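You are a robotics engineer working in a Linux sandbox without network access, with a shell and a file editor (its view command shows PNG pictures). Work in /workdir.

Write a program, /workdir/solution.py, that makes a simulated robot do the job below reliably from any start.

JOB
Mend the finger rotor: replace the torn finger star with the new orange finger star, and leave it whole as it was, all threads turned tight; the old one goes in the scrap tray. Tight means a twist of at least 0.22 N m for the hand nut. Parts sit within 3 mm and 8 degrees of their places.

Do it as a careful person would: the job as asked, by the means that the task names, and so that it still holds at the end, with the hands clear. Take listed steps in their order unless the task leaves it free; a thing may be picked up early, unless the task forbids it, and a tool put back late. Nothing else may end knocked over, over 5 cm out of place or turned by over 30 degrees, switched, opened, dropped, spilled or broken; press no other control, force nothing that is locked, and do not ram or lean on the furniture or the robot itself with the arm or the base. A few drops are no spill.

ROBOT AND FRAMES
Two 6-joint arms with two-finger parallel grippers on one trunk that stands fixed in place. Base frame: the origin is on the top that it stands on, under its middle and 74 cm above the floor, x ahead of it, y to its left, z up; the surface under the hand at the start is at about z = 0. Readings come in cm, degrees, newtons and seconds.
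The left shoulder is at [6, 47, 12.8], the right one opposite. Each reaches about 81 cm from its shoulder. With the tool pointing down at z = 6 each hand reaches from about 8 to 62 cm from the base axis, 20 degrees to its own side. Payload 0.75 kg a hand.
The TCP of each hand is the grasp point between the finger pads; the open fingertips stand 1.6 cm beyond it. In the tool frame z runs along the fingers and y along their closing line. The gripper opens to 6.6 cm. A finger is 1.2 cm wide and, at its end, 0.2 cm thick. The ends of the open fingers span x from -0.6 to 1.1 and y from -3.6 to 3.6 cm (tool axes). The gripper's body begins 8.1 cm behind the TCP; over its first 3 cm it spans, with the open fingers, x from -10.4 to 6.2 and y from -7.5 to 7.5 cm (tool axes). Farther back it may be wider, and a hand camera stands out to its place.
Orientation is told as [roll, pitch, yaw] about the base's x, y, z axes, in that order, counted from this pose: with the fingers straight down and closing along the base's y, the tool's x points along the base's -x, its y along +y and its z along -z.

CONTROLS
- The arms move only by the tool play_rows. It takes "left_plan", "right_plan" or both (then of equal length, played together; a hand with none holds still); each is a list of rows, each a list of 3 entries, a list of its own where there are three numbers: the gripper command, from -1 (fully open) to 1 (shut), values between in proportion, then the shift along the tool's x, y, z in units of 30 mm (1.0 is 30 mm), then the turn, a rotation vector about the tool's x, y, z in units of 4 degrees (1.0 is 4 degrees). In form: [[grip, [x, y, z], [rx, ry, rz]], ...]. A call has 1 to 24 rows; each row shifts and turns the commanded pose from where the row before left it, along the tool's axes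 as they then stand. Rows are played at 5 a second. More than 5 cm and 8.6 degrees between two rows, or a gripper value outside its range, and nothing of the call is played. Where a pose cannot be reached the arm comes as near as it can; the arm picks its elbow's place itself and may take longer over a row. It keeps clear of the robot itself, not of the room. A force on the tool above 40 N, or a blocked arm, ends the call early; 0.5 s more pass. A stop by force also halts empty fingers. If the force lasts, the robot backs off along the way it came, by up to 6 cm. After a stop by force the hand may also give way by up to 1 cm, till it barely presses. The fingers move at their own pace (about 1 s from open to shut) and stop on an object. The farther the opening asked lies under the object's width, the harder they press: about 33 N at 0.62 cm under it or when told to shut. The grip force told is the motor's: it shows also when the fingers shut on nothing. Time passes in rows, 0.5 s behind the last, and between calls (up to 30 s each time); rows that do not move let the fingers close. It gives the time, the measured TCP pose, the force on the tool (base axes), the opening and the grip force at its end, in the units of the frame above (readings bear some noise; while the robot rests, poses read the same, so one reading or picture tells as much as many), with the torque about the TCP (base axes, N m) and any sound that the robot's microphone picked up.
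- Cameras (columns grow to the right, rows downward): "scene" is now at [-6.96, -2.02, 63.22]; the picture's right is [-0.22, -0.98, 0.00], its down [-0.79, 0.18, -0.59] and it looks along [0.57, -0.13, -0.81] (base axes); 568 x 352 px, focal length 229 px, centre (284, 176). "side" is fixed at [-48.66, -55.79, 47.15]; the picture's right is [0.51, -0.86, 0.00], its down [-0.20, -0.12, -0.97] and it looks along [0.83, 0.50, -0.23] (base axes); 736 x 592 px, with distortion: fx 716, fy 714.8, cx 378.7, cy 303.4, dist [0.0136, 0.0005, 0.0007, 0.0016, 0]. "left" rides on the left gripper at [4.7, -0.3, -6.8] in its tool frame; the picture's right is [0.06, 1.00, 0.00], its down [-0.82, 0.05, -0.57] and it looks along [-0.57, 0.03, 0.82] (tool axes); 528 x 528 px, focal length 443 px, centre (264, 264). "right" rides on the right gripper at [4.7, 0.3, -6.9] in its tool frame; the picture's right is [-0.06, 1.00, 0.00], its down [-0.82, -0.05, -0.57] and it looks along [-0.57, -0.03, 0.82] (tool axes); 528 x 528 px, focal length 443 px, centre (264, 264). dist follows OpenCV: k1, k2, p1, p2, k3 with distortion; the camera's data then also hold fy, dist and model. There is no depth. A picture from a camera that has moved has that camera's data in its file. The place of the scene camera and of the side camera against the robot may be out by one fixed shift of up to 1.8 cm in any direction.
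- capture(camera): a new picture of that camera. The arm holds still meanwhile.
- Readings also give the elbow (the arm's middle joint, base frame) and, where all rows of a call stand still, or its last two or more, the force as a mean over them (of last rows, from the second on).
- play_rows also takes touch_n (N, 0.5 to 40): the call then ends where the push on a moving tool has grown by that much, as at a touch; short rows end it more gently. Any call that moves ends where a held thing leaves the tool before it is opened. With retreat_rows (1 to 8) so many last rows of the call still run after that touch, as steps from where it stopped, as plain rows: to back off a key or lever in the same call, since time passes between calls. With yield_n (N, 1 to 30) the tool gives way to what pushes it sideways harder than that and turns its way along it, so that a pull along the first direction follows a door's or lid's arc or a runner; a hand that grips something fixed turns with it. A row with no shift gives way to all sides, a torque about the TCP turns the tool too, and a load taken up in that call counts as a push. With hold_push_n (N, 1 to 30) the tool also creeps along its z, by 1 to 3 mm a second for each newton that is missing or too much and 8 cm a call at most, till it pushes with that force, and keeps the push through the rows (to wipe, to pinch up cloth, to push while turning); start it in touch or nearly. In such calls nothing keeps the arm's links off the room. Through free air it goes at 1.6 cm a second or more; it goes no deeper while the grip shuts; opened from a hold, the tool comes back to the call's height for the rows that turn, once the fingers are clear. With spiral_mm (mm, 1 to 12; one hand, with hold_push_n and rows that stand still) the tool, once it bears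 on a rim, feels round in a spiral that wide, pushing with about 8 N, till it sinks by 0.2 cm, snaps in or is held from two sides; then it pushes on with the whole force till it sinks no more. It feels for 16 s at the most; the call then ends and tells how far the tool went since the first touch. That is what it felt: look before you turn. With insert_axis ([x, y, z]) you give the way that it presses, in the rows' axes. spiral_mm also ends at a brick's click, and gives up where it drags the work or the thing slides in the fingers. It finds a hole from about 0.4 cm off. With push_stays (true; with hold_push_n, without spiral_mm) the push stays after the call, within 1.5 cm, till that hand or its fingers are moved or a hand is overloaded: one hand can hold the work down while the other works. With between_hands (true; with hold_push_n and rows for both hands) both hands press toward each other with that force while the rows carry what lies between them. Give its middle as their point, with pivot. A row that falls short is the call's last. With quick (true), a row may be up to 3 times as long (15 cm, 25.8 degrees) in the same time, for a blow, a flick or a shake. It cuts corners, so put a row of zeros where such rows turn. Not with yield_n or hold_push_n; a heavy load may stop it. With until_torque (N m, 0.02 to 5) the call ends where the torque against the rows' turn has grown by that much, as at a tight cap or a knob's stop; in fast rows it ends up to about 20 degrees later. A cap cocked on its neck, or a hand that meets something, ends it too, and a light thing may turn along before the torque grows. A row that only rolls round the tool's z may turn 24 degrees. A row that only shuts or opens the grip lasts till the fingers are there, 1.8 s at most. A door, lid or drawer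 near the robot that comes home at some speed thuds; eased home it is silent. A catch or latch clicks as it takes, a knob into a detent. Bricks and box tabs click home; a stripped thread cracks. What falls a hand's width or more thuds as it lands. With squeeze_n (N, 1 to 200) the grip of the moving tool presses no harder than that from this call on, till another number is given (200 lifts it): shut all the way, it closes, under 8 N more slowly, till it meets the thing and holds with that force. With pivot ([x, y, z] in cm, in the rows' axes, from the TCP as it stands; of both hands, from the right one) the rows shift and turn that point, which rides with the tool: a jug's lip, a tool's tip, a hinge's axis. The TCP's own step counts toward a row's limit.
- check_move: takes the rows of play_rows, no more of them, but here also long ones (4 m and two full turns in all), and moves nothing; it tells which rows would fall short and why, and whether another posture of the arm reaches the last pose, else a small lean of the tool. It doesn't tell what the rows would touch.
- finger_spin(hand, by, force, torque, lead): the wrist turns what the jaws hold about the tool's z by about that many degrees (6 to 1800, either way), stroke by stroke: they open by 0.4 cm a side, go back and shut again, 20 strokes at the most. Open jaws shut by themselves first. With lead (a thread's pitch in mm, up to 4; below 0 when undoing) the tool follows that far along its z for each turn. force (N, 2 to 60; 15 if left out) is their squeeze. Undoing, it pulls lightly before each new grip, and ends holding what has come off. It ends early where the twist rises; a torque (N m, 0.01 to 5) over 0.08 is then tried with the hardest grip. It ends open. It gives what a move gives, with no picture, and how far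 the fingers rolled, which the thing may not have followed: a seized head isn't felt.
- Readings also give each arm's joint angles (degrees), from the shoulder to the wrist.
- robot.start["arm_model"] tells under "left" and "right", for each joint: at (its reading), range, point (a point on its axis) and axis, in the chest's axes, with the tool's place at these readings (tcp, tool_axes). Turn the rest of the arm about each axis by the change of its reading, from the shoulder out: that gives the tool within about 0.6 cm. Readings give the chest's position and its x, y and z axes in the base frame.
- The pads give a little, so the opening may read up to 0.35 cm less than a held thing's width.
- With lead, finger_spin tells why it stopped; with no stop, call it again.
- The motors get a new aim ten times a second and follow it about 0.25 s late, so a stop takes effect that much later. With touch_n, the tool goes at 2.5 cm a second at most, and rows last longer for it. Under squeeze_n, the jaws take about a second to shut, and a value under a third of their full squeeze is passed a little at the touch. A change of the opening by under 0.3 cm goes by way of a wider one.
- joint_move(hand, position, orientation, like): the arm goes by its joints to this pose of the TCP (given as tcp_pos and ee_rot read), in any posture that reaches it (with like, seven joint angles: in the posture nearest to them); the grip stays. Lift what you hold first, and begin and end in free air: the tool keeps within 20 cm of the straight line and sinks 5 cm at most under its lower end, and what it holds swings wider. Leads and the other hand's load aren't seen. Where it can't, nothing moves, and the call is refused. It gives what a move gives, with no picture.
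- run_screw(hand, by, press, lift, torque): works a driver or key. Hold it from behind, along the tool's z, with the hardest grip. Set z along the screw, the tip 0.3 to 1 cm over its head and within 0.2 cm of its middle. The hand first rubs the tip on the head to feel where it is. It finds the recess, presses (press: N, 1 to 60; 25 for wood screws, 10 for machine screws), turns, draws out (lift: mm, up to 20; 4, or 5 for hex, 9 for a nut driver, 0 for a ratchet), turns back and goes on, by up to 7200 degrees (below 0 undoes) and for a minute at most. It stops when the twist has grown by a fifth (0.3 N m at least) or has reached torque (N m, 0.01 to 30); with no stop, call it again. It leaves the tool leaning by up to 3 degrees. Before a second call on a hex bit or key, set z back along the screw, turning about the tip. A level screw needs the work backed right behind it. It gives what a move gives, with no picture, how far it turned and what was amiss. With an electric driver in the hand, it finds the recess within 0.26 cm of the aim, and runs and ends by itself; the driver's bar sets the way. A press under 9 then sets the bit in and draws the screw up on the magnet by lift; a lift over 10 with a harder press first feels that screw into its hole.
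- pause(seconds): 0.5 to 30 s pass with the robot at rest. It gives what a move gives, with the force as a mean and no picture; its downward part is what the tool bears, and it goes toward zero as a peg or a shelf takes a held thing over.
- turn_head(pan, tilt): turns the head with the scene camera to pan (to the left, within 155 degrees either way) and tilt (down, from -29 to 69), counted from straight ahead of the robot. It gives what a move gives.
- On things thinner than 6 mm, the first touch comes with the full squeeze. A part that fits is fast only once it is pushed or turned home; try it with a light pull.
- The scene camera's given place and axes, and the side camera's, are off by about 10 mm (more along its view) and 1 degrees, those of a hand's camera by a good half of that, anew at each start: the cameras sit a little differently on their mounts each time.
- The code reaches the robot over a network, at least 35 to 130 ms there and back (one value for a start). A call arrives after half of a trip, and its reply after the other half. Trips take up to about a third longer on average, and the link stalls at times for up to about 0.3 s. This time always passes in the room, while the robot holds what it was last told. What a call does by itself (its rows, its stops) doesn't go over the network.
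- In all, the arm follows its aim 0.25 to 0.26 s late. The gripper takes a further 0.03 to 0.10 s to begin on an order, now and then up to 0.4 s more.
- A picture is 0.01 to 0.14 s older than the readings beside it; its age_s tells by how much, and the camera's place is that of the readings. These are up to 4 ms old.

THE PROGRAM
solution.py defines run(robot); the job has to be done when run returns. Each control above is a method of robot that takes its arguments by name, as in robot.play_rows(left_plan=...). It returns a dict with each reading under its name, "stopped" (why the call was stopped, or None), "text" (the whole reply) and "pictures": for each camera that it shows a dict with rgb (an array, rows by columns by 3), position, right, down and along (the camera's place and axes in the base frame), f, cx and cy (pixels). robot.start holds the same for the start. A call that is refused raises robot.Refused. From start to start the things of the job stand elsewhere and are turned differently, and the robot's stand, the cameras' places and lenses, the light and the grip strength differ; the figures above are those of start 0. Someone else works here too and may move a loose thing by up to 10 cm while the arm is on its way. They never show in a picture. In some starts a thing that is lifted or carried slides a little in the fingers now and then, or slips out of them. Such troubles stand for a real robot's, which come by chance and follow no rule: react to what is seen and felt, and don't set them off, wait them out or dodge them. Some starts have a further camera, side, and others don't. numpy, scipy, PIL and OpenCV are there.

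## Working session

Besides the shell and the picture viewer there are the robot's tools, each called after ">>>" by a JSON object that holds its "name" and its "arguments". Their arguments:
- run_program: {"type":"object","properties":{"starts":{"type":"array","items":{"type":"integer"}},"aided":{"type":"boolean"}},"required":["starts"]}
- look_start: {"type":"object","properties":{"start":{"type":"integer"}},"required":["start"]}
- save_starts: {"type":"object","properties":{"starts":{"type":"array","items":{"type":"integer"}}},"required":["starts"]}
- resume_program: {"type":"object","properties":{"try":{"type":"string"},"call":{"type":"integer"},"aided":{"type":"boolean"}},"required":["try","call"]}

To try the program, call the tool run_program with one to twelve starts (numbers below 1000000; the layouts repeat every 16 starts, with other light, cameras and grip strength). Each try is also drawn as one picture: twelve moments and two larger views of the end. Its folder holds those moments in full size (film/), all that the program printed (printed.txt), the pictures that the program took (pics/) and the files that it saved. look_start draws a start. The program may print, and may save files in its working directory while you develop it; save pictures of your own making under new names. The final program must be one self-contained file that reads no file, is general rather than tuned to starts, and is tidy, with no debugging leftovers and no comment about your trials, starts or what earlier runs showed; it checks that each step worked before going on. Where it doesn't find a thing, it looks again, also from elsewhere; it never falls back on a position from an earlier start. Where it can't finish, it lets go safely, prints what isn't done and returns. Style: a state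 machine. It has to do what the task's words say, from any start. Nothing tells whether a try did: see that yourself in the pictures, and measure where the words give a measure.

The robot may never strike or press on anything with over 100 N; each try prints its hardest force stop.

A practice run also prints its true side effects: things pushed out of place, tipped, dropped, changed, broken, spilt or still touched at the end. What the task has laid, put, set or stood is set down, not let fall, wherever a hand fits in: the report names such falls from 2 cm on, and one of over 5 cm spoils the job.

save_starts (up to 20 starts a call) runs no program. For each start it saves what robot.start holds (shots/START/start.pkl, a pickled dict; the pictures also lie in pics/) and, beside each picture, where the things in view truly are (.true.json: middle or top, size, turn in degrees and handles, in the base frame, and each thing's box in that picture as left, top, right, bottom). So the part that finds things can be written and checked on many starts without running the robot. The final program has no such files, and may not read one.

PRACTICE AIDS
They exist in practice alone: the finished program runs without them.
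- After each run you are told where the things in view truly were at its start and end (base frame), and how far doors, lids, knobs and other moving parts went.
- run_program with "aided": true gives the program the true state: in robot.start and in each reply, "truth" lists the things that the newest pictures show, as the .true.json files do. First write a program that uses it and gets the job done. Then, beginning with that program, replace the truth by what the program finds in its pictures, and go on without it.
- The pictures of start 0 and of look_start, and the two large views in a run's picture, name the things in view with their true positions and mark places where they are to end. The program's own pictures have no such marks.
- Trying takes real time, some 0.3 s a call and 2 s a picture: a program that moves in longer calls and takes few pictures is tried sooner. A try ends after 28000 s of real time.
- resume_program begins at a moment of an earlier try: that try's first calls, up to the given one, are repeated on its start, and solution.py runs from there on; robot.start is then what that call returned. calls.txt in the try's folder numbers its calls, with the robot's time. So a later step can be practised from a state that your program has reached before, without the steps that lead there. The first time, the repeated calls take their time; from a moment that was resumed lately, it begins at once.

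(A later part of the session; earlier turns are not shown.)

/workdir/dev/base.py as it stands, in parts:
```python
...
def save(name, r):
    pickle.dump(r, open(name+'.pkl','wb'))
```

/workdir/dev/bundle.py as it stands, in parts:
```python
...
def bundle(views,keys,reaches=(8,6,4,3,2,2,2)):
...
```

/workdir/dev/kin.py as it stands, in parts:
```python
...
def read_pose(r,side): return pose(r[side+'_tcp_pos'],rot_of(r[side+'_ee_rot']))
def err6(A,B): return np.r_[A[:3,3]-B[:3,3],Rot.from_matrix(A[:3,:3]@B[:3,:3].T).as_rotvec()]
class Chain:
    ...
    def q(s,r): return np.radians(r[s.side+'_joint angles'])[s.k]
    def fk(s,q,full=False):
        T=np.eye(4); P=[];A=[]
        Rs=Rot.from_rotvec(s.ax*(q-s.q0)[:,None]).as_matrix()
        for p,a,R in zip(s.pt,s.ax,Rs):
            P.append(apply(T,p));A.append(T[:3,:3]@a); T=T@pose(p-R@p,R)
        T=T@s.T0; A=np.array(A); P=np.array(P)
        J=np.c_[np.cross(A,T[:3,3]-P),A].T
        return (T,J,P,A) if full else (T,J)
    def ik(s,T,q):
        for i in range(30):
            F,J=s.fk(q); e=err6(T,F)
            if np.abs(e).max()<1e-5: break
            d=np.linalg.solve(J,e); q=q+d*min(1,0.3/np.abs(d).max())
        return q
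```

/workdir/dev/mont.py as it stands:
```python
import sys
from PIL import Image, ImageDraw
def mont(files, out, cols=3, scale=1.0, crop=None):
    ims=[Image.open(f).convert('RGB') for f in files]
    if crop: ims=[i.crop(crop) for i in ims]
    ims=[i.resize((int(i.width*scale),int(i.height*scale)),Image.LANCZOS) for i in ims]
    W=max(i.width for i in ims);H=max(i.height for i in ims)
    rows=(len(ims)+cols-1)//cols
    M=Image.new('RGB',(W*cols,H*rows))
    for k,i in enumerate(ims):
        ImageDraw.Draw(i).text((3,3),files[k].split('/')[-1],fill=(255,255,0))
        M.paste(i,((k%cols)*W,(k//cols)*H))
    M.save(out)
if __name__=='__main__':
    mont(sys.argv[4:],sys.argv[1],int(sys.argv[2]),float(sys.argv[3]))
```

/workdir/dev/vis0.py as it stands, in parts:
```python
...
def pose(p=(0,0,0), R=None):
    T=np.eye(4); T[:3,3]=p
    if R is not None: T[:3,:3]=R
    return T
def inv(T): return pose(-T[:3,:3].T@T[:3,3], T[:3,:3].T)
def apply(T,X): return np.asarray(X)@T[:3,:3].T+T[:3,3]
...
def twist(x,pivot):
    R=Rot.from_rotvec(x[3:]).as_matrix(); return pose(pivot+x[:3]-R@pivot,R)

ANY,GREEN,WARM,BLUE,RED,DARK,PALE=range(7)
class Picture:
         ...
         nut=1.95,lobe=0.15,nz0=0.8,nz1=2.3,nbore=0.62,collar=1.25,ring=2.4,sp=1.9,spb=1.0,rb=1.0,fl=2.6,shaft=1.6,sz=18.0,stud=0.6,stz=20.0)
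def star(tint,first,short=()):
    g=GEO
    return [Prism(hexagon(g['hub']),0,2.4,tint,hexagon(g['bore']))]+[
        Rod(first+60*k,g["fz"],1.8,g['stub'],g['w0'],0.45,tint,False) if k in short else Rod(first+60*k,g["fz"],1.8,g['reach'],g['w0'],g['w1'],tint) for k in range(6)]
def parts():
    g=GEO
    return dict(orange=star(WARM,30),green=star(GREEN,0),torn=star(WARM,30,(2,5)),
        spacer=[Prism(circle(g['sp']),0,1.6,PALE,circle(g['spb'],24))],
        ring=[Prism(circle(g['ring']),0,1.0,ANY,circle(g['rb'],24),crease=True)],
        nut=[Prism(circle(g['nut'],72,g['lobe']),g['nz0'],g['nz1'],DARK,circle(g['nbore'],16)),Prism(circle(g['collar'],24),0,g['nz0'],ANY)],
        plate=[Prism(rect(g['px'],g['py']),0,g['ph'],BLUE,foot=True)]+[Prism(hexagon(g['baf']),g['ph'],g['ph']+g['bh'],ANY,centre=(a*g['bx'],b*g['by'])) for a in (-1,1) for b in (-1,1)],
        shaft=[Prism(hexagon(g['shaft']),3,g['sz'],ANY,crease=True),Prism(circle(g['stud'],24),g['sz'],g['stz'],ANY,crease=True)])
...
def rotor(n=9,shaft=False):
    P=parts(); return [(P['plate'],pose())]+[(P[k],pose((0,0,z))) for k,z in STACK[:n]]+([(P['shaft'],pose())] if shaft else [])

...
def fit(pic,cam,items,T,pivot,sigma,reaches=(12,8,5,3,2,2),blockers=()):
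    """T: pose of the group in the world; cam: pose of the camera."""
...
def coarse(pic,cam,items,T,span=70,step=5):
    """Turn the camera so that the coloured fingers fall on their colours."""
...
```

```bash
cd /workdir; cat > dev/t3.py <<'EOF'
import sys,pickle; sys.path.insert(0,'dev')
from kin import *
np.set_printoptions(precision=2,suppress=True,linewidth=200,sign=' ')
for run in sys.argv[1:]:
  log=pickle.load(open(run+'/log.pkl','rb')); st=log[0][2]; ch=Chain(st,'left')
  C=read_pose(st,'left'); qp=ch.q(st); qcp=qp; E=[];TA=[]
  for n,kw,r in log[1:]:
    if n=='play_rows' and 'left_plan' in kw:
        for g,d,w in kw['left_plan']: C=C@pose(np.array(d)*3,Rot.from_rotvec(np.radians(w)*4).as_matrix())
        M=read_pose(r,'left'); q=ch.ik(M,ch.q(r)); qc=ch.ik(C,q); J=ch.fk(q)[1]
        tau=J[:3].T@np.array(r['left_ft_force'])/100+J[3:].T@np.array(r['left_ft_torque'])
        if run==sys.argv[1] and r['time']>8: print('%5.1f'%r['time'],'dq',np.degrees(q-qp),'e',np.degrees(q-qc),'tau',tau)
        if r['time']>28 and r['time']<60: E.append(np.degrees(q-qc));TA.append(tau)
        qcp=qc; qp=q
  E=np.array(E);TA=np.array(TA)
  for i in range(6):
    a,b=np.polyfit(E[:,i],TA[:,i],1); print(i,'tau/deg %.2f e0 %.2f res %.3f range %.2f %.2f'%(a,-b/a,np.std(TA[:,i]-a*E[:,i]-b),TA[:,i].min(),TA[:,i].max()))
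EOF
python3 dev/t3.py runs/004_start1 runs/004_start3 runs/004_start7 runs/004_start12
```

```text
  9.0 dq [ 50.9    2.88  15.82  -0.3  -19.22  50.71] e [ 0.28 -0.3  -0.1  -0.44  0.3   0.14] tau [-0.18 -0.86 -0.26 -0.08  0.67 -0.02]
 12.2 dq [  7.24   8.6   -4.14  -0.16  -3.85 -82.14] e [ 0.21 -0.14  0.6  -0.53  0.04  0.69] tau [-0.14  0.51  2.86 -0.01  1.46  0.04]
 14.2 dq [-15.62   5.89  22.25  13.28 -13.74 -20.59] e [ 0.45 -0.37 -0.2  -0.83  0.02  0.68] tau [ 0.18 -0.66 -0.83  0.17  0.12 -0.03]
 16.1 dq [ 15.61  -4.63 -21.65 -13.01  13.34  20.11] e [ 0.2   1.12  1.19 -0.27 -0.35  0.21] tau [-0.31  1.52  1.45 -0.12 -0.2  -0.01]
 17.6 dq [  6.33  12.72 -21.35  -0.4    7.14   6.22] e [ 0.45 -0.26  0.96 -0.67 -0.23  0.36] tau [-0.3   1.41  3.81 -0.05  1.97 -0.02]
 19.9 dq [ -1.69   6.22  -8.66  -0.03   2.21 -51.62] e [ 0.58 -0.44  1.26 -0.67 -0.57  0.56] tau [ 0.46  1.15  3.56  0.31  2.25  0.01]
 23.3 dq [ 7.21 -2.8   6.22 -0.04 -1.35 96.9 ] e [ 0.28  2.17 -0.16 -0.78  0.28 -0.05] tau [-0.32 -0.24 -2.8  -0.13 -2.02 -0.01]
 25.6 dq [ 4.98  4.9  -9.12 -0.03  2.61 54.96] e [ 0.34  0.28  0.39 -0.83  0.04 -0.01] tau [ 0.36  1.3   3.51  0.24  2.1  -0.02]
 28.0 dq [-1.47  2.89 -2.35  0.16 -0.27 48.27] e [ 0.37  0.36  0.32 -0.66  0.34 -0.25] tau [ 0.15  1.15  3.57  0.08  2.54  0.02]
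 30.3 dq [ -5.52   1.34  -2.2   -0.15   0.54 -54.76] e [ 0.66  0.23  0.37 -0.81  0.05  0.8 ] tau [ 0.17  1.95  4.22  0.19  2.55  0.  ]
 31.4 dq [-0.04  0.07 -0.07  0.02 -0.31 -0.04] e [ 0.62  0.45 -0.53 -0.8   0.4   0.76] tau [ 0.03 -1.56 -1.62  0.04 -0.4  -0.02]
 32.4 dq [-0.01  0.01  0.75  0.02 -0.53  0.  ] e [ 0.61  0.6  -0.58 -0.77  0.53  0.77] tau [ 0.13 -1.78 -1.84  0.09 -0.48 -0.  ]
 33.5 dq [-0.02 -0.01  0.87 -0.04 -0.77 -0.01] e [ 0.59  0.73 -0.5  -0.81  0.42  0.76] tau [ 0.36 -1.62 -1.95  0.2  -0.65 -0.  ]
 34.5 dq [-0.02 -0.03  0.04 -0.04  0.08 -0.03] e [ 0.57  0.57  0.33 -0.85 -0.16  0.73] tau [-0.16  0.55  1.33 -0.02  0.72 -0.01]
 35.5 dq [-0.05  0.07 -0.54  0.01  0.68 -0.55] e [ 0.53  0.5   0.59 -0.84 -0.14  0.18] tau [-0.21  1.65  3.46 -0.11  2.02  0.05]
 36.5 dq [-0.04 -0.08 -0.66  0.08  0.55 -0.04] e [ 0.49  0.27  0.76 -0.77 -0.26  0.14] tau [ 0.02  1.39  3.54 -0.01  2.25 -0.02]
 37.5 dq [-0.23  0.01 -0.27 -0.02  0.03 -0.34] e [ 0.6  -0.02  0.95 -0.79 -0.39  0.15] tau [ 0.07  1.43  3.79  0.02  2.47  0.04]
 38.5 dq [-0.34  0.41 -0.8  -0.    0.38 -0.25] e [ 0.6   0.1   0.62 -0.79 -0.17  0.24] tau [ 0.25  1.65  3.98  0.1   2.55  0.02]
 39.5 dq [ 0.    0.03 -0.06 -0.    0.04  0.  ] e [ 0.26  0.43  0.08 -0.79  0.03 -0.1 ] tau [ 0.12 -0.15  0.3   0.02  0.33  0.  ]
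 40.6 dq [ 0.26 -0.03  0.33  0.02 -0.08  0.17] e [ 0.17  0.7  -0.05 -0.77  0.11 -0.28] tau [-0.13 -1.19 -1.83 -0.12 -0.84 -0.05]
 41.6 dq [ 0.39 -0.04  0.64 -0.02 -0.27  0.39] e [ 0.22  0.94  0.14 -0.79  0.   -0.23] tau [-0.29 -1.08 -2.58 -0.17 -1.56 -0.01]
 42.6 dq [ 0.02  0.08  1.04  0.01 -0.35  0.03] e [ 0.39  1.71  0.11 -0.78  0.02 -0.06] tau [-0.17 -1.12 -3.29 -0.12 -2.13  0.01]
 43.6 dq [ 0.01 -0.22  1.    0.03 -0.33  0.02] e [ 0.54  2.17  0.07 -0.74  0.06  0.11] tau [ 0.03 -0.86 -4.14 -0.04 -3.04  0.04]
 44.6 dq [-0.02 -0.01 -0.03 -0.    0.04 -0.02] e [ 0.38  1.48  1.08 -0.74 -0.27 -0.05] tau [ 0.2   2.56  2.12  0.05  0.31 -0.02]
 45.6 dq [ 0.    0.02 -1.57 -0.03  0.56 -0.01] e [ 0.24  0.82  0.58 -0.77 -0.08 -0.21] tau [ 0.45  1.74  2.85  0.18  1.44  0.01]
 46.7 dq [-0.02 -0.07  0.04  0.04 -0.07 -0.01] e [ 0.22  0.75  0.62 -0.73 -0.15 -0.22] tau [ 0.01  0.87  1.65 -0.04  0.87 -0.02]
 47.8 dq [ 0.11  0.03 -1.07 -0.07  1.23  0.48] e [ 0.17 -0.04  0.82 -0.41 -0.29  0.19] tau [-0.46  1.03  3.2  -0.15  2.16 -0.04]
 48.8 dq [ 0.24  0.98 -1.6  -0.65  1.66  0.08] e [ 0.24  0.1   0.5  -0.68 -0.01  0.2 ] tau [ 0.09  1.39  3.7   0.09  2.44 -0.04]
 49.8 dq [ 0.09  0.54 -0.65 -0.32  0.63  0.01] e [ 0.17 -0.2   1.16 -0.62 -0.77  0.16] tau [ 0.06  1.77  4.1   0.14  2.59 -0.06]
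 50.8 dq [ 0.03  0.08  0.02  0.29 -0.54  0.  ] e [ 0.37  0.73 -0.13 -0.71  0.09  0.22] tau [ 0.25 -1.32 -2.14  0.02 -1.06  0.05]
 51.9 dq [-0.01 -0.1   1.07  0.27 -1.08 -0.03] e [ 0.52  1.46 -0.35 -0.83  0.39  0.25] tau [ 0.5  -1.71 -2.97  0.12 -1.57  0.01]
 52.9 dq [-0.19  0.04  1.17  0.4  -1.38  0.  ] e [ 0.49  2.32 -0.44 -0.82  0.38  0.33] tau [ 0.32 -0.61 -3.59  0.01 -2.78  0.02]
 53.9 dq [-0.31 -0.04  0.09  0.86 -0.04 -0.16] e [ 0.59  1.95  0.16 -0.9  -0.22  0.38] tau [-0.07  0.15 -1.71 -0.06 -1.82  0.07]
 54.9 dq [-0.36  0.   -0.31  0.89  0.79 -0.2 ] e [ 0.64  1.61  0.36 -0.95  0.01  0.38] tau [ 0.14  1.47  1.76 -0.02  0.59  0.06]
 55.9 dq [ 0.   -0.03  0.28 -0.49 -0.67  0.01] e [ 0.23  1.92  0.13 -0.49 -0.1   0.2 ] tau [-0.18 -1.16 -3.79 -0.06 -2.65  0.  ]
 56.9 dq [ 0.27  0.03  0.01 -0.9   0.02  0.01] e [ 0.1   2.29 -0.37 -0.45  0.49  0.01] tau [ 0.42 -0.96 -3.9   0.21 -2.88 -0.03]
 58.0 dq [ 0.13 -0.11  0.44 -0.18 -0.31  1.1 ] e [ 0.23  2.18  0.08 -0.63  0.18  0.11] tau [ 0.11 -0.66 -3.95  0.04 -3.07 -0.07]
 59.0 dq [-0.02 -0.05  0.08  0.01 -0.25  0.89] e [ 0.21  2.14  0.16 -0.62 -0.07 -0.  ] tau [ 0.25 -0.27 -2.54  0.08 -2.06 -0.02]
 60.0 dq [-0.02 -0.03  0.01 -0.06 -0.    0.87] e [ 0.2   2.1   0.17 -0.68 -0.07 -0.13] tau [-0.37  0.4  -1.43 -0.11 -1.63 -0.03]
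 61.0 dq [ 0.03 -0.02 -0.04  0.05  0.19 -0.27] e [ 0.23  2.08  0.14 -0.63  0.11  0.61] tau [-0.46  1.43  0.47 -0.22 -0.53  0.03]
 62.0 dq [ 0.04  0.06 -0.13  0.04  0.1  -1.25] e [ 0.27  2.14  0.   -0.58  0.21  0.35] tau [-0.56  1.2   0.21 -0.17 -0.54  0.04]
 63.0 dq [ 0.04 -0.07  0.05 -0.22 -0.06 -0.7 ] e [ 0.3   2.07  0.05 -0.8   0.15  0.65] tau [-0.35  0.4  -1.27 -0.14 -1.34 -0.02]
 65.5 dq [-24.11 -42.57  47.55   0.07  -6.83 -24.62] e [ 0.57  0.64  0.49 -0.72 -0.72  0.41] tau [ 0.32  0.01 -2.82  0.22 -1.99  0.04]
0 tau/deg 0.18 e0 -0.05 res 0.222 range -0.46 0.50
1 tau/deg -0.71 e0 1.17 res 1.218 range -1.78 2.56
2 tau/deg 4.96 e0 0.25 res 1.849 range -4.14 4.22
3 tau/deg 0.04 e0 -1.26 res 0.104 range -0.17 0.21
4 tau/deg -3.89 e0 -0.03 res 1.607 range -3.07 2.59
5 tau/deg 0.02 e0 0.25 res 0.035 range -0.07 0.07
0 tau/deg 1.21 e0 0.24 res 0.238 range -0.42 0.62
1 tau/deg -0.61 e0 1.67 res 1.393 range -1.95 2.71
2 tau/deg 1.83 e0 0.19 res 2.503 range -4.21 4.12
3 tau/deg 0.08 e0 -1.02 res 0.104 range -0.15 0.27
4 tau/deg -3.15 e0 -0.06 res 2.120 range -4.04 3.39
5 tau/deg 0.11 e0 0.01 res 0.030 range -0.09 0.08
0 tau/deg 0.87 e0 0.30 res 0.196 range -0.48 0.53
1 tau/deg -0.24 e0 1.80 res 1.236 range -1.49 2.24
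2 tau/deg 5.03 e0 0.58 res 1.505 range -4.25 4.16
3 tau/deg -0.22 e0 -0.57 res 0.117 range -0.24 0.34
4 tau/deg -4.02 e0 -0.22 res 1.384 range -3.04 2.81
5 tau/deg 0.13 e0 0.12 res 0.028 range -0.07 0.07
0 tau/deg 1.17 e0 0.33 res 0.267 range -0.58 0.52
1 tau/deg -0.34 e0 1.65 res 1.033 range -1.68 1.80
2 tau/deg 4.65 e0 0.37 res 1.888 range -3.63 3.57
3 tau/deg -0.36 e0 -0.64 res 0.106 range -0.21 0.20
4 tau/deg -4.53 e0 -0.15 res 1.443 range -2.86 2.37
5 tau/deg 0.12 e0 0.17 res 0.030 range -0.05 0.08
```

```bash
cd /workdir; cat > dev/t3.py <<'EOF'
import sys,pickle; sys.path.insert(0,'dev')
from kin import *
np.set_printoptions(precision=2,suppress=True,linewidth=200,sign=' ')
for run in sys.argv[1:]:
  log=pickle.load(open(run+'/log.pkl','rb')); st=log[0][2]; ch=Chain(st,'left')
  C=read_pose(st,'left'); qp=ch.q(st); qcp=qp; E=[];TA=[]
  for n,kw,r in log[1:]:
    if n=='play_rows' and 'left_plan' in kw:
        for g,d,w in kw['left_plan']: C=C@pose(np.array(d)*3,Rot.from_rotvec(np.radians(w)*4).as_matrix())
        M=read_pose(r,'left'); q=ch.ik(M,ch.q(r)); qc=ch.ik(C,q); T,J,P,A=ch.fk(q,True)
        Jw=np.cross(A[:3],P[4]-P[:3])
        tau=np.r_[Jw@np.array(r['left_ft_force'])/100,A[3:]@np.array(r['left_ft_torque'])]
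        if run==sys.argv[1] and r['time']>28 and r['time']<47: print('%5.1f'%r['time'],'dq',np.degrees(q-qp),'e',np.degrees(q-qc),'tau',tau)
        if r['time']>28 and r['time']<60: E.append(np.degrees(q-qc));TA.append(tau)
        qcp=qc; qp=q
  E=np.array(E);TA=np.array(TA); X=np.c_[E,np.ones(len(E))]
  for i in range(6):
    c=np.linalg.lstsq(X,TA[:,i],rcond=None)[0]; print(i,c,'res %.3f range %.2f %.2f'%(np.std(TA[:,i]-X@c),TA[:,i].min(),TA[:,i].max()))
EOF
python3 dev/t3.py runs/004_start1 runs/004_start3
```

```text
 30.3 dq [ -5.52   1.34  -2.2   -0.15   0.54 -54.76] e [ 0.66  0.23  0.37 -0.81  0.05  0.8 ] tau [ 0.21 -0.6   1.67  0.09 -0.24  0.  ]
 31.4 dq [-0.04  0.07 -0.07  0.02 -0.31 -0.04] e [ 0.62  0.45 -0.53 -0.8   0.4   0.76] tau [ 0.01 -1.17 -1.22  0.04  0.24 -0.02]
 32.4 dq [-0.01  0.01  0.75  0.02 -0.53  0.  ] e [ 0.61  0.6  -0.58 -0.77  0.53  0.77] tau [ 0.12 -1.31 -1.37  0.05  0.22 -0.  ]
 33.5 dq [-0.02 -0.01  0.87 -0.04 -0.77 -0.01] e [ 0.59  0.73 -0.5  -0.81  0.42  0.76] tau [ 0.35 -0.98 -1.31  0.06  0.25 -0.  ]
 34.5 dq [-0.02 -0.03  0.04 -0.04  0.08 -0.03] e [ 0.57  0.57  0.33 -0.85 -0.16  0.73] tau [-0.15 -0.16  0.61  0.04 -0.24 -0.01]
 35.5 dq [-0.05  0.07 -0.54  0.01  0.68 -0.55] e [ 0.53  0.5   0.59 -0.84 -0.14  0.18] tau [-0.13 -0.37  1.44 -0.07 -0.22  0.05]
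 36.5 dq [-0.04 -0.08 -0.66  0.08  0.55 -0.04] e [ 0.49  0.27  0.76 -0.77 -0.26  0.14] tau [ 0.03 -0.85  1.29 -0.04 -0.24 -0.02]
 37.5 dq [-0.23  0.01 -0.27 -0.02  0.03 -0.34] e [ 0.6  -0.02  0.95 -0.79 -0.39  0.15] tau [ 0.15 -1.04  1.33 -0.06 -0.25  0.04]
 38.5 dq [-0.34  0.41 -0.8  -0.    0.38 -0.25] e [ 0.6   0.1   0.62 -0.79 -0.17  0.24] tau [ 0.31 -0.9   1.43 -0.04 -0.22  0.02]
 39.5 dq [ 0.    0.03 -0.06 -0.    0.04  0.  ] e [ 0.26  0.43  0.08 -0.79  0.03 -0.1 ] tau [ 0.12 -0.48 -0.03 -0.03 -0.06  0.  ]
 40.6 dq [ 0.26 -0.03  0.33  0.02 -0.08  0.17] e [ 0.17  0.7  -0.05 -0.77  0.11 -0.28] tau [-0.19 -0.35 -0.99 -0.03  0.2  -0.05]
 41.6 dq [ 0.39 -0.04  0.64 -0.02 -0.27  0.39] e [ 0.22  0.94  0.14 -0.79  0.   -0.23] tau [-0.33  0.48 -1.03 -0.02  0.25 -0.01]
 42.6 dq [ 0.02  0.08  1.04  0.01 -0.35  0.03] e [ 0.39  1.71  0.11 -0.78  0.02 -0.06] tau [-0.2   1.01 -1.17 -0.03  0.28  0.01]
 43.6 dq [ 0.01 -0.22  1.    0.03 -0.33  0.02] e [ 0.54  2.17  0.07 -0.74  0.06  0.11] tau [ 0.03  2.18 -1.1  -0.04  0.25  0.04]
 44.6 dq [-0.02 -0.01 -0.03 -0.    0.04 -0.02] e [ 0.38  1.48  1.08 -0.74 -0.27 -0.05] tau [ 0.19  2.25  1.82 -0.04 -0.13 -0.02]
 45.6 dq [ 0.    0.02 -1.57 -0.03  0.56 -0.01] e [ 0.24  0.82  0.58 -0.77 -0.08 -0.21] tau [ 0.49  0.3   1.41 -0.04 -0.19  0.01]
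 46.7 dq [-0.02 -0.07  0.04  0.04 -0.07 -0.01] e [ 0.22  0.75  0.62 -0.73 -0.15 -0.22] tau [ 0.01 -0.    0.78 -0.04 -0.17 -0.02]
0 [ 0.06  0.04  0.32 -0.3   0.67  0.05 -0.29] res 0.203 range -0.47 0.49
1 [-1.23  1.7   0.91 -1.08 -0.06  0.41 -2.04] res 0.263 range -1.31 2.41
2 [-1.77 -0.03  3.84 -2.94  2.58  1.5  -2.58] res 0.347 range -1.40 1.82
3 [-0.26 -0.01  0.04  0.05  0.06  0.18  0.09] res 0.029 range -0.11 0.09
4 [ 0.38  0.02 -0.52  0.62 -0.16 -0.34  0.48] res 0.097 range -0.26 0.28
5 [ 0.24  0.01 -0.05  0.03 -0.08 -0.08 -0.05] res 0.021 range -0.07 0.07
0 [ 1.54  0.04 -0.66  0.4  -1.16  0.05 -0.04] res 0.229 range -0.53 0.60
1 [-0.51  1.55  1.21 -0.22  0.96 -0.51 -1.7 ] res 0.273 range -2.10 2.85
2 [ 2.34  0.08  0.07 -0.04 -0.36 -1.24 -0.65] res 0.493 range -1.18 1.32
3 [-0.16  0.01 -0.12  0.2  -0.19 -0.12  0.21] res 0.030 range -0.11 0.08
4 [-1.01  0.09  0.28 -0.24  0.58  0.42 -0.04] res 0.183 range -0.30 0.31
5 [ 0.19 -0.01  0.05 -0.1   0.09  0.08 -0.11] res 0.018 range -0.08 0.08
```

```bash
cd /workdir; P=runs/004_start12/pics; python3 dev/mont.py v/b.png 5 0.62 $(ls $P/*.png | grep -v 000_); python3 -c "
from PIL import Image
import numpy as np,glob
f=sorted(glob.glob('runs/004_start1/pics/*left.png'))
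a=[np.clip((np.array(Image.open(x).convert('RGB'))/255.)**0.5*300,0,255).astype('uint8') for x in (f[2],f[4])]
Image.fromarray(np.hstack(a)).resize((1600,800),Image.BICUBIC).save('v/a.png')"
```

```text
(no output)
```

View /workdir/v/b.png

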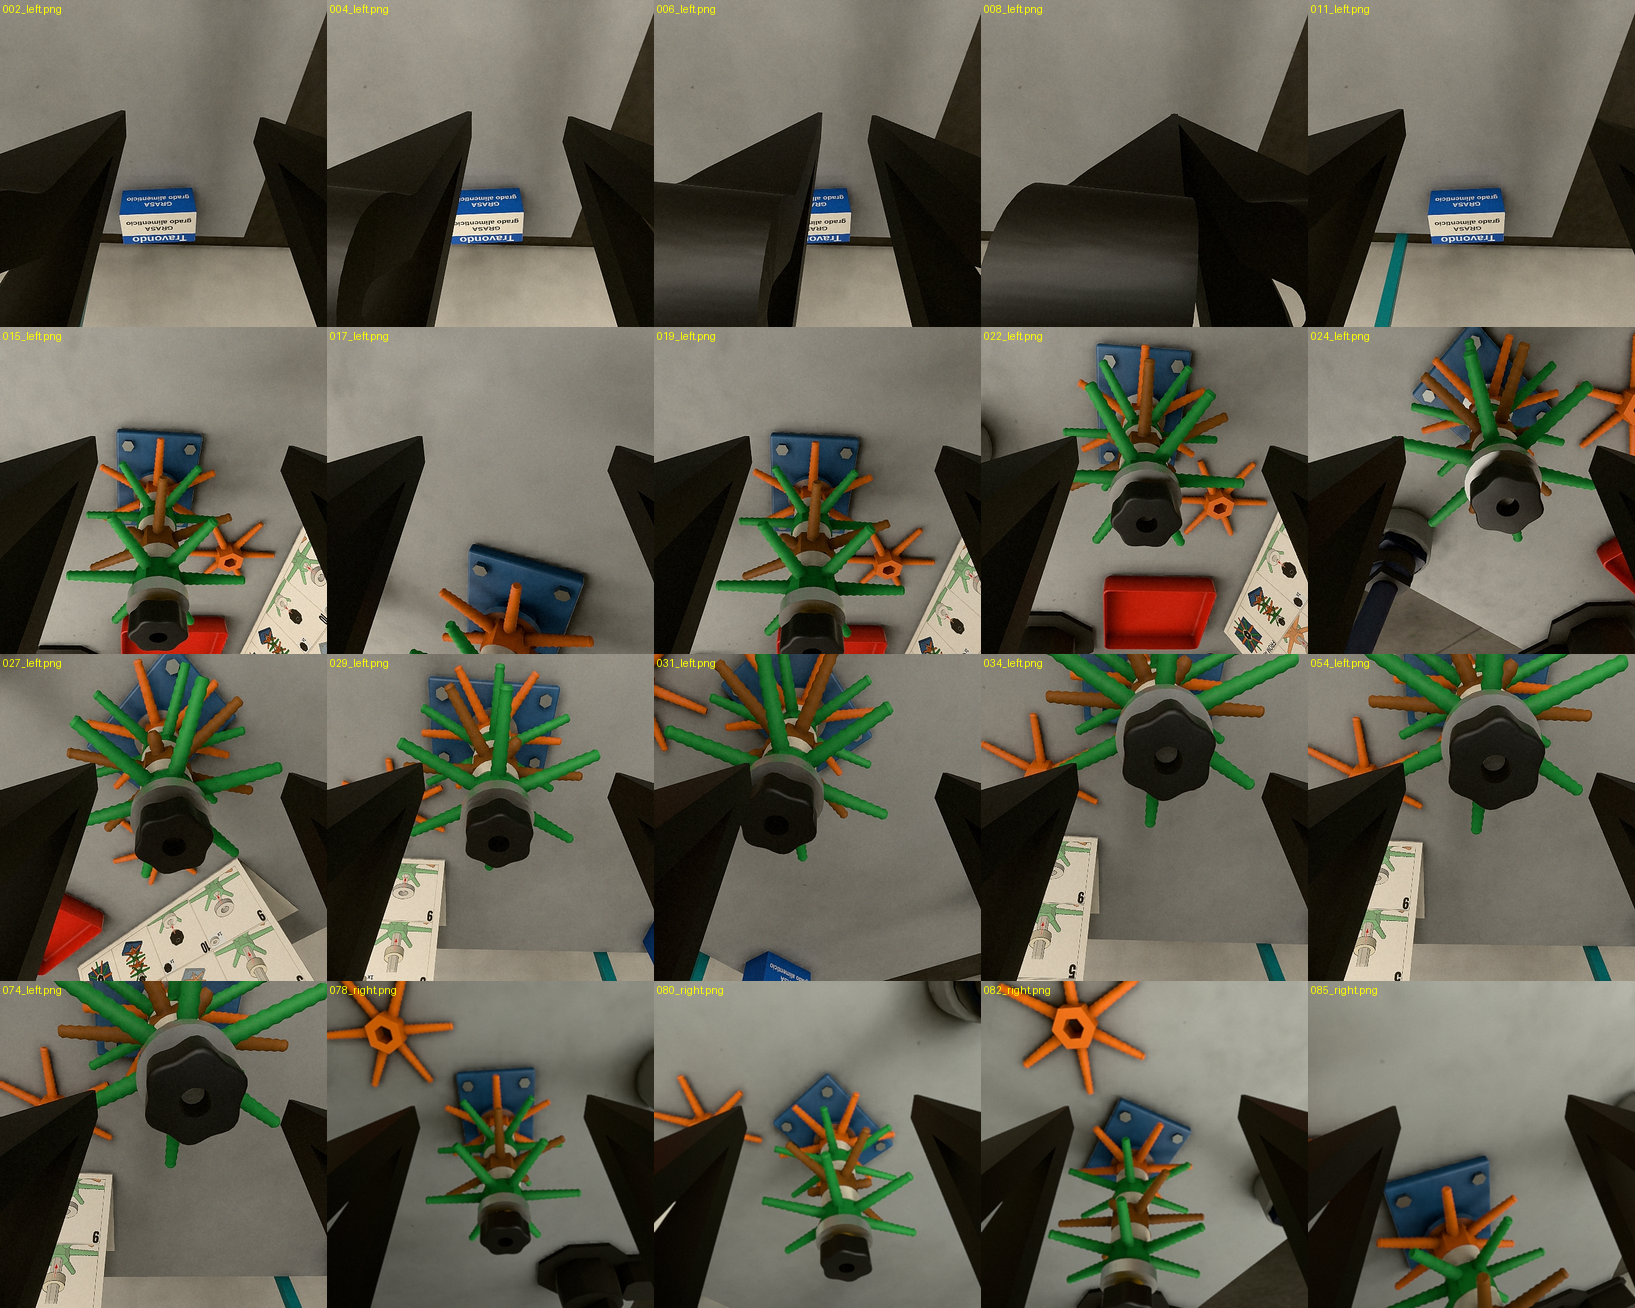

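View /workdir/v/a.png

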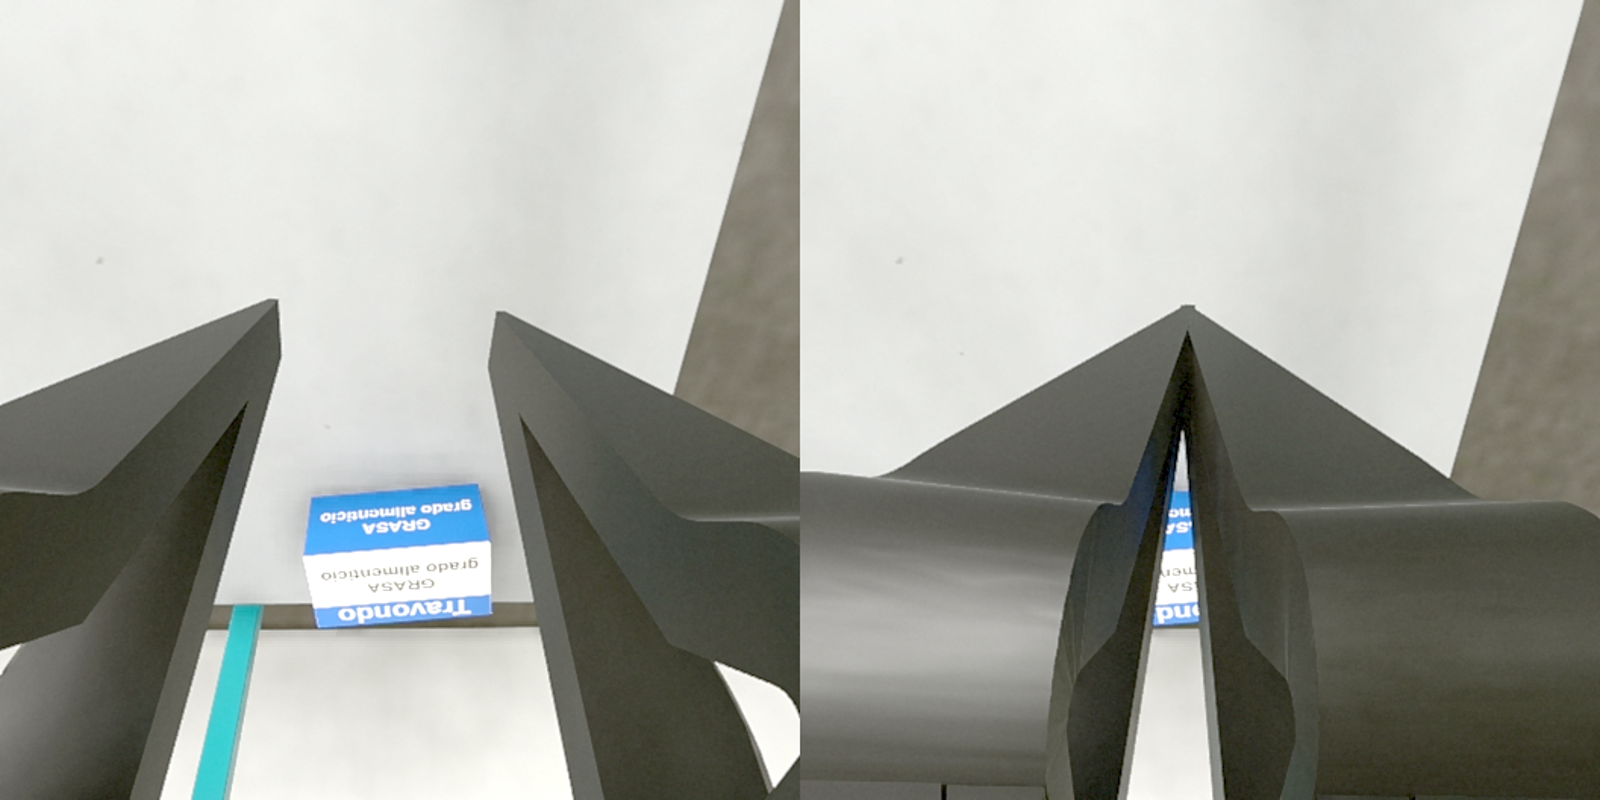

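```bash
cd /workdir; python3 - <<'EOF'
import re
s=open('dev/vis0.py').read()
s=s.replace("def star(tint","GEO.update(fz=0.63,hub=3.6,w0=0.53,w1=0.362,tipw=0.285,px=9.9,py=13.85,ph=1.2,bx=3.6,by=5.5,bh=0.55,baf=1.2,nut=1.98,lobe=0.133,nz0=0.71,nz1=2.18,nbore=0.626,collar=1.27,ring=2.4,sp=1.9)\ndef star(tint",1)
s=s.replace("torn=star(WARM,30,(2,5))","torn=star(WARM,30,range(6))")
open('dev/vis0.py','w').write(s)
EOF
cat > dev/t4.py <<'EOF'
import sys,pickle,time; sys.path.insert(0,'dev')
from kin import *
from bundle import *
data=[];views=[]
for st in (1,3,7,12):
    log=pickle.load(open(f'runs/004_start{st}/log.pkl','rb')); y0=0 if st==3 else 5; T0=pose((23.5,y0,0))
    last=log[0][2]
    for i,(n,kw,r) in enumerate(log):
        if n=='play_rows': last=r
        if n=='capture' and i>11:
            side,shot=list(r['pictures'].items())[0]; pic=Picture(shot); items=rotor()
            T=coarse(pic,pic.T,items,T0)
            T,q,C,info=fit(pic,pic.T,items,T,np.array([23.5,y0,17.]),[1,1,1,.1,.1,.1],(20,14,10,8,6,4,3,2,2))
            cam=T0@inv(T)@pic.T
            print(st,i,side,'q %.2f'%q,'d',err6(cam,pic.T)*[1,1,1,57.3,57.3,57.3], 'side_tcp' if side+'_tcp_pos' in r else '')
            if q>0.6: data.append(dict(st=st,side=side,r=last,shot=shot,y0=y0,start=log[0][2],cap=r)); views.append([pic,inv(T0)@cam,rotor])
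print(r.keys())
bundle(views,'fz hub w0 w1 tipw reach px py ph bx by bh baf nut lobe nz0 nz1 collar ring sp'.split(),(4,3,2,2))
for d,v in zip(data,views): d['cam']=pose((23.5,d['y0'],0))@v[1]
pickle.dump(data,open('v/data.pkl','wb'))
EOF
python3 dev/t4.py
```

```text
1 13 left q 0.83 d [ 0.922  0.963  0.996  3.143 -0.095 -2.702] 
1 15 left q 0.80 d [ 1.048  0.935  0.875  1.948  0.658 -3.691] 
1 17 left q 0.85 d [ 1.033  0.98   0.984  2.944  0.137 -2.78 ] 
1 19 left q 0.84 d [ 0.902  0.919  0.981  3.079 -0.392 -2.535] 
1 21 left q 0.79 d [ 1.265  0.321  0.885  2.765 -0.618 -2.452] 
1 23 left q 0.86 d [ 0.385  0.972  0.901  3.086 -0.21  -2.541] 
1 25 left q 0.89 d [-0.166  0.545  0.628  2.819 -0.167 -2.424] 
1 27 left q 0.83 d [-0.203 -0.114  0.473  2.437 -0.072 -2.584] 
1 29 left q 0.90 d [-0.208  0.524  0.667  2.856  0.126 -2.397] 
1 46 left q 0.89 d [-0.214  0.529  0.665  2.834  0.163 -2.43 ] 
1 63 left q 0.87 d [-0.203  0.513  0.662  2.817  0.22  -2.428] 
1 66 right q 0.88 d [ 0.561 -0.008 -0.359 -1.555  2.569 -0.233] 
1 68 right q 0.87 d [ 0.95  -0.078 -0.263 -2.146  2.644 -0.335] 
1 70 right q 0.93 d [ 0.269 -0.076 -0.501 -0.926  2.523 -0.419] 
1 72 right q 0.90 d [ 0.32   0.11  -0.129 -0.857  2.801 -0.509] 
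3 13 left q 0.84 d [ 0.73  -0.198  0.181 -0.063  1.624 -2.583] 
3 15 left q 0.80 d [ 0.684 -0.504  0.071 -1.314  1.55  -2.202] 
3 17 left q 0.81 d [ 0.709 -0.164  0.209 -0.146  1.639 -2.496] 
3 19 left q 0.82 d [ 0.74  -0.1    0.271  0.116  1.519 -2.691] 
3 21 left q 0.78 d [ 0.122 -0.243  0.125 -0.292  1.39  -2.802] 
3 23 left q 0.85 d [ 1.114  0.358  0.398  0.364  1.854 -2.703] 
3 25 left q 0.88 d [ 0.987  1.033  0.475  0.511  2.024 -2.85 ] 
3 27 left q 0.82 d [ 0.417  1.346  0.44   0.177  2.241 -2.866] 
3 29 left q 0.86 d [ 0.999  1.051  0.406  0.358  2.04  -2.864] 
3 46 left q 0.87 d [ 0.992  1.017  0.459  0.333  2.083 -2.873] 
3 63 left q 0.85 d [ 0.987  1.025  0.464  0.295  2.199 -2.827] 
3 66 right q 0.86 d [-0.75  -0.847  0.429  2.518  2.774  1.961] 
3 68 right q 0.87 d [-0.937 -0.41   0.782  1.259  3.737  1.8  ] 
3 70 right q 0.89 d [-0.39  -1.04   0.244  3.498  2.344  1.466] 
3 72 right q 0.92 d [-0.566 -0.635  0.684  3.906  1.984 -0.372] 
7 13 left q 0.85 d [-0.123  0.55   0.781 -1.011  0.355 -0.137] 
7 15 left q 0.87 d [ 0.187  0.587  0.729 -1.012  0.05   0.398] 
7 17 left q 0.85 d [-0.128  0.563  0.77  -1.014  0.366 -0.103] 
7 19 left q 0.84 d [-0.138  0.58   0.765 -1.027  0.419 -0.205] 
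7 21 left q 0.80 d [ 0.413  0.257  0.739 -0.926  0.422 -0.24 ] 
7 23 left q 0.87 d [-0.636  0.419  0.805 -1.049  0.368 -0.204] 
7 25 left q 0.90 d [-0.992 -0.115  0.837 -0.86   0.325 -0.243] 
7 27 left q 0.81 d [-0.759 -0.711  0.879 -0.712  0.326 -0.214] 
7 29 left q 0.90 d [-0.926 -0.103  0.826 -0.953  0.249 -0.22 ] 
7 46 left q 0.89 d [-0.928 -0.095  0.848 -0.962  0.259 -0.223] 
7 63 left q 0.88 d [-0.927 -0.108  0.851 -0.956  0.258 -0.212] 
7 66 right q 0.88 d [-0.183  0.373 -0.586 -0.005  2.888  1.471] 
7 68 right q 0.87 d [ 0.587  0.449 -0.47  -0.021  2.642  1.334] 
7 70 right q 0.92 d [-0.645  0.008 -0.73  -0.001  2.991  1.3  ] 
7 72 right q 0.89 d [-0.599  0.528 -0.271  0.942  2.965  0.792] 
12 13 left q 0.87 d [-0.891 -0.154  0.224  0.68  -1.285  0.422] 
12 15 left q 0.85 d [-0.807 -0.067  0.543  1.233 -0.982 -0.361] 
12 17 left q 0.87 d [-0.886 -0.101  0.26   0.645 -1.306  0.381] 
12 19 left q 0.86 d [-0.975 -0.147  0.219  0.518 -1.318  0.656] 
12 21 left q 0.85 d [-0.619  0.641  0.325  0.324 -1.43   0.701] 
12 23 left q 0.85 d [-0.71  -0.827  0.145  0.366 -1.165  0.627] 
12 25 left q 0.88 d [ 0.071 -1.223  0.162  0.137 -0.952  0.725] 
12 27 left q 0.80 d [ 0.857 -0.843  0.221 -0.045 -0.93   0.692] 
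12 29 left q 0.86 d [ 0.078 -1.215  0.156  0.297 -0.924  0.703] 
12 46 left q 0.83 d [ 0.071 -1.242  0.144  0.307 -0.932  0.726] 
12 63 left q 0.84 d [ 0.075 -1.223  0.109  0.331 -0.954  0.676] 
12 66 right q 0.86 d [ 0.322 -0.921  0.861  0.396  0.993  0.273] 
12 68 right q 0.87 d [-0.294 -0.935  0.919  0.198  0.991  0.171] 
12 70 right q 0.91 d [ 0.694 -0.604  0.822  0.527  0.924  0.156] 
12 72 right q 0.90 d [ 0.62  -0.951  0.76   0.572  0.867 -0.473] 
dict_keys(['stopped', 'text', 'taken', 'truth', 'pictures'])
4 rms 0.44 w 30376
3 rms 0.38 w 29105
2 rms 0.32 w 26344
2 rms 0.32 w 26391
fz=0.624(0.002), hub=3.623(0.005), w0=0.532(0.001), w1=0.364(0.001), tipw=0.285(0.005), reach=7.504(0.004), px=9.900(0.008), py=13.841(0.008), ph=1.178(0.009), bx=3.605(0.003), by=5.508(0.004), bh=0.575(0.014), baf=1.183(0.005), nut=1.980(0.002), lobe=0.132(0.001), nz0=0.689(0.004), nz1=2.191(0.004), collar=1.283(0.010), ring=2.397(0.002), sp=1.913(0.002)
```

```bash
cd /workdir; cat > dev/t5.py <<'EOF'
import sys,pickle,time; sys.path.insert(0,'dev')
from kin import *
from vis0 import *
from scipy.optimize import least_squares
np.set_printoptions(precision=2,suppress=True,linewidth=200,sign=' ')
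data=pickle.load(open('v/data.pkl','rb'))
def shotT(s): return pose(s['position'],Rot.from_matrix(np.array([s['right'],s['down'],s['along']]).T).as_matrix())
for d in data[:11]:
    M=inv(read_pose(d['r'],d['side']))@shotT(d['shot']); print(M[:3,3],Rot.from_matrix(M[:3,:3]).as_rotvec(degrees=True))
for st in (1,3,7,12):
  for side in ('left','right'):
    D=[d for d in data if d['st']==st and d['side']==side]; ch=Chain(D[0]['start'],side)
    M0=inv(read_pose(D[0]['start'],side))@shotT(D[0]['start']['pictures'][side])
    pre=[]
    for d in D:
        S=shotT(d['shot']); q=ch.ik(S@inv(M0),ch.q(d['r'])); T,J,P,A=ch.fk(q,True)
        com=[(P[1]+P[2])/2,(P[2]+P[4])/2,apply(T,[1.0,0,-12])]; m=[0.8,0.8,1.0]
        tau=np.array([sum(mm*9.81*np.cross(c-P[i],[0,0,-1])@A[i]/100 for k,(c,mm) in enumerate(zip(com,m)) if i<=(1,3,5)[k]) for i in range(6)])
        pre.append((q,tau,d['cam']))
    def res(x,grav):
        out=[]
        for q,tau,cam in pre:
            dq=np.radians(x[:6]+grav*x[12:18]*tau)
            out.append(err6(ch.fk(q+dq)[0]@M0@twist(np.r_[x[6:9],np.radians(x[9:12])],np.zeros(3)),cam)*[1,1,1,57.3,57.3,57.3])
        return np.array(out)
    for grav in (0,1):
        sol=least_squares(lambda x:np.r_[(res(x,grav)/[.02,.02,.02,.07,.07,.07]).ravel(),x/np.r_[[2]*6,[.4]*3,[.5]*3,[0.5]*6]],np.zeros(18))
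        r=res(sol.x,grav); print(st,side,grav,'rms',r.std(0),'dq',sol.x[:6],'M',sol.x[6:12],sol.x[12:] if grav else '')
    if st==1 and side=='left': print(r)
EOF
python3 dev/t5.py
```

```text
[ 4.77 -0.26 -6.76] [-28.15 -26.52  83.64]
[ 4.79 -0.24 -6.79] [-28.06 -26.58  83.59]
[ 4.75 -0.38 -6.81] [-28.17 -26.23  83.65]
[ 4.77 -0.25 -6.77] [-28.11 -26.5   83.55]
[ 4.79 -0.34 -6.76] [-28.13 -26.48  83.57]
[ 4.76 -0.21 -6.78] [-28.09 -26.52  83.52]
[ 4.65 -0.19 -6.78] [-27.98 -26.43  83.58]
[ 4.65 -0.24 -6.78] [-28.01 -26.44  83.5 ]
[ 4.67 -0.2  -6.79] [-27.99 -26.51  83.64]
[ 4.69 -0.21 -6.77] [-28.09 -26.45  83.57]
[ 4.7  -0.18 -6.8 ] [-28.09 -26.49  83.65]
1 left 0 rms [ 0.05  0.06  0.07  0.1   0.07  0.05] dq [-0.36  0.92 -0.44 -1.38  1.71 -2.95] M [ 0.23  0.07 -1.34  0.47  0.12  0.28] 
1 left 1 rms [ 0.05  0.07  0.03  0.13  0.07  0.05] dq [-0.38  1.44 -1.26 -1.38  1.66 -2.96] M [ 0.21  0.08 -1.37  0.4   0.15  0.3 ] [ 0.   -0.08  0.22 -0.42 -0.35 -0.23]
[[-0.04 -0.07  0.04  0.1   0.01 -0.01]
 [ 0.08  0.1  -0.02 -0.31  0.13  0.04]
 [-0.13 -0.11  0.07  0.23 -0.18  0.02]
 [ 0.   -0.02 -0.03  0.01 -0.04  0.  ]
 [ 0.05  0.08 -0.03 -0.08  0.   -0.03]
 [-0.02 -0.05 -0.   -0.   -0.04  0.  ]
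 [-0.01 -0.03 -0.01 -0.04  0.   -0.01]
 [-0.01 -0.03 -0.03 -0.09  0.04  0.14]
 [-0.    0.07 -0.03 -0.05 -0.01 -0.03]
 [ 0.01  0.07 -0.01 -0.03 -0.02 -0.02]
 [-0.    0.07  0.01 -0.04 -0.02 -0.02]]
1 right 0 rms [ 0.02  0.02  0.05  0.14  0.01  0.03] dq [-1.5   0.6  -0.72  1.99  2.36 -0.81] M [-0.09  0.16  0.59  0.46 -0.14 -0.15] 
1 right 1 rms [ 0.02  0.01  0.03  0.09  0.01  0.05] dq [-1.52  0.06 -1.49  1.99  2.28 -0.81] M [-0.09  0.14  0.63  0.47 -0.13 -0.14] [ 0.    0.08  0.17  0.27 -1.29 -0.26]
3 left 0 rms [ 0.06  0.04  0.04  0.12  0.06  0.12] dq [-1.06 -0.19 -0.61  1.7   1.43 -3.24] M [ 0.31  0.39  0.47  0.28  0.15  0.3 ] 
3 left 1 rms [ 0.05  0.05  0.03  0.11  0.07  0.11] dq [-1.08  0.18 -0.72  1.72  1.56 -3.26] M [ 0.29  0.34  0.49  0.29  0.18  0.33] [-0.   -0.04 -0.02  0.82  0.11  0.43]
3 right 0 rms [ 0.05  0.01  0.02  0.03  0.03  0.04] dq [-1.4  -0.82  0.69  4.4  -0.49 -2.59] M [ 0.63 -0.32 -0.71  0.11 -0.41 -0.58] 
3 right 1 rms [ 0.03  0.01  0.02  0.03  0.07  0.04] dq [-1.41 -1.04  0.44  4.4  -0.46 -2.59] M [ 0.64 -0.33 -0.7   0.14 -0.39 -0.57] [ 0.    0.04  0.06  0.51  0.23  0.11]
7 left 0 rms [ 0.02  0.02  0.03  0.02  0.04  0.01] dq [ 0.12 -0.16  0.33  0.68 -0.79  0.01] M [ 0.08 -0.1  -1.16 -0.16 -0.08 -0.07] 
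7 left 1 rms [ 0.02  0.02  0.01  0.04  0.04  0.01] dq [ 0.13 -0.41  0.19  0.68 -0.85  0.01] M [ 0.09 -0.09 -1.16 -0.14 -0.09 -0.08] [ 0.    0.03  0.05 -0.03 -0.27  0.04]
7 right 0 rms [ 0.04  0.    0.03  0.15  0.03  0.05] dq [-1.2  -0.23 -0.1   1.91  1.49 -2.11] M [ 0.54  0.22  1.21 -0.11  0.72  0.26] 
7 right 1 rms [ 0.02  0.02  0.01  0.09  0.04  0.04] dq [-1.26 -2.11  0.96  1.94  1.62 -2.14] M [ 0.57  0.16  1.31 -0.09  0.69  0.24] [-0.    0.29 -0.34  0.3  -0.84 -0.14]
12 left 0 rms [ 0.02  0.02  0.03  0.04  0.04  0.08] dq [ 0.34  0.14 -0.06 -1.18 -0.39  0.87] M [-1.    0.15 -0.3   0.28  0.07  0.14] 
12 left 1 rms [ 0.02  0.03  0.02  0.04  0.02  0.07] dq [ 0.32  0.41  0.2  -1.16 -0.26  0.86] M [-1.01  0.11 -0.25  0.23  0.1   0.17] [-0.   -0.03 -0.11 -0.23 -0.42  0.24]
12 right 0 rms [ 0.02  0.01  0.03  0.03  0.01  0.05] dq [-0.27 -0.14  0.56  1.   -0.33 -0.35] M [-0.41 -0.09 -1.38 -0.1   0.03  0.06] 
12 right 1 rms [ 0.01  0.01  0.02  0.03  0.03  0.05] dq [-0.25  0.18 -0.59  0.98 -0.44 -0.34] M [-0.42 -0.08 -1.4  -0.08  0.05  0.07] [ 0.   -0.05  0.31  0.2  -0.37 -0.13]
```

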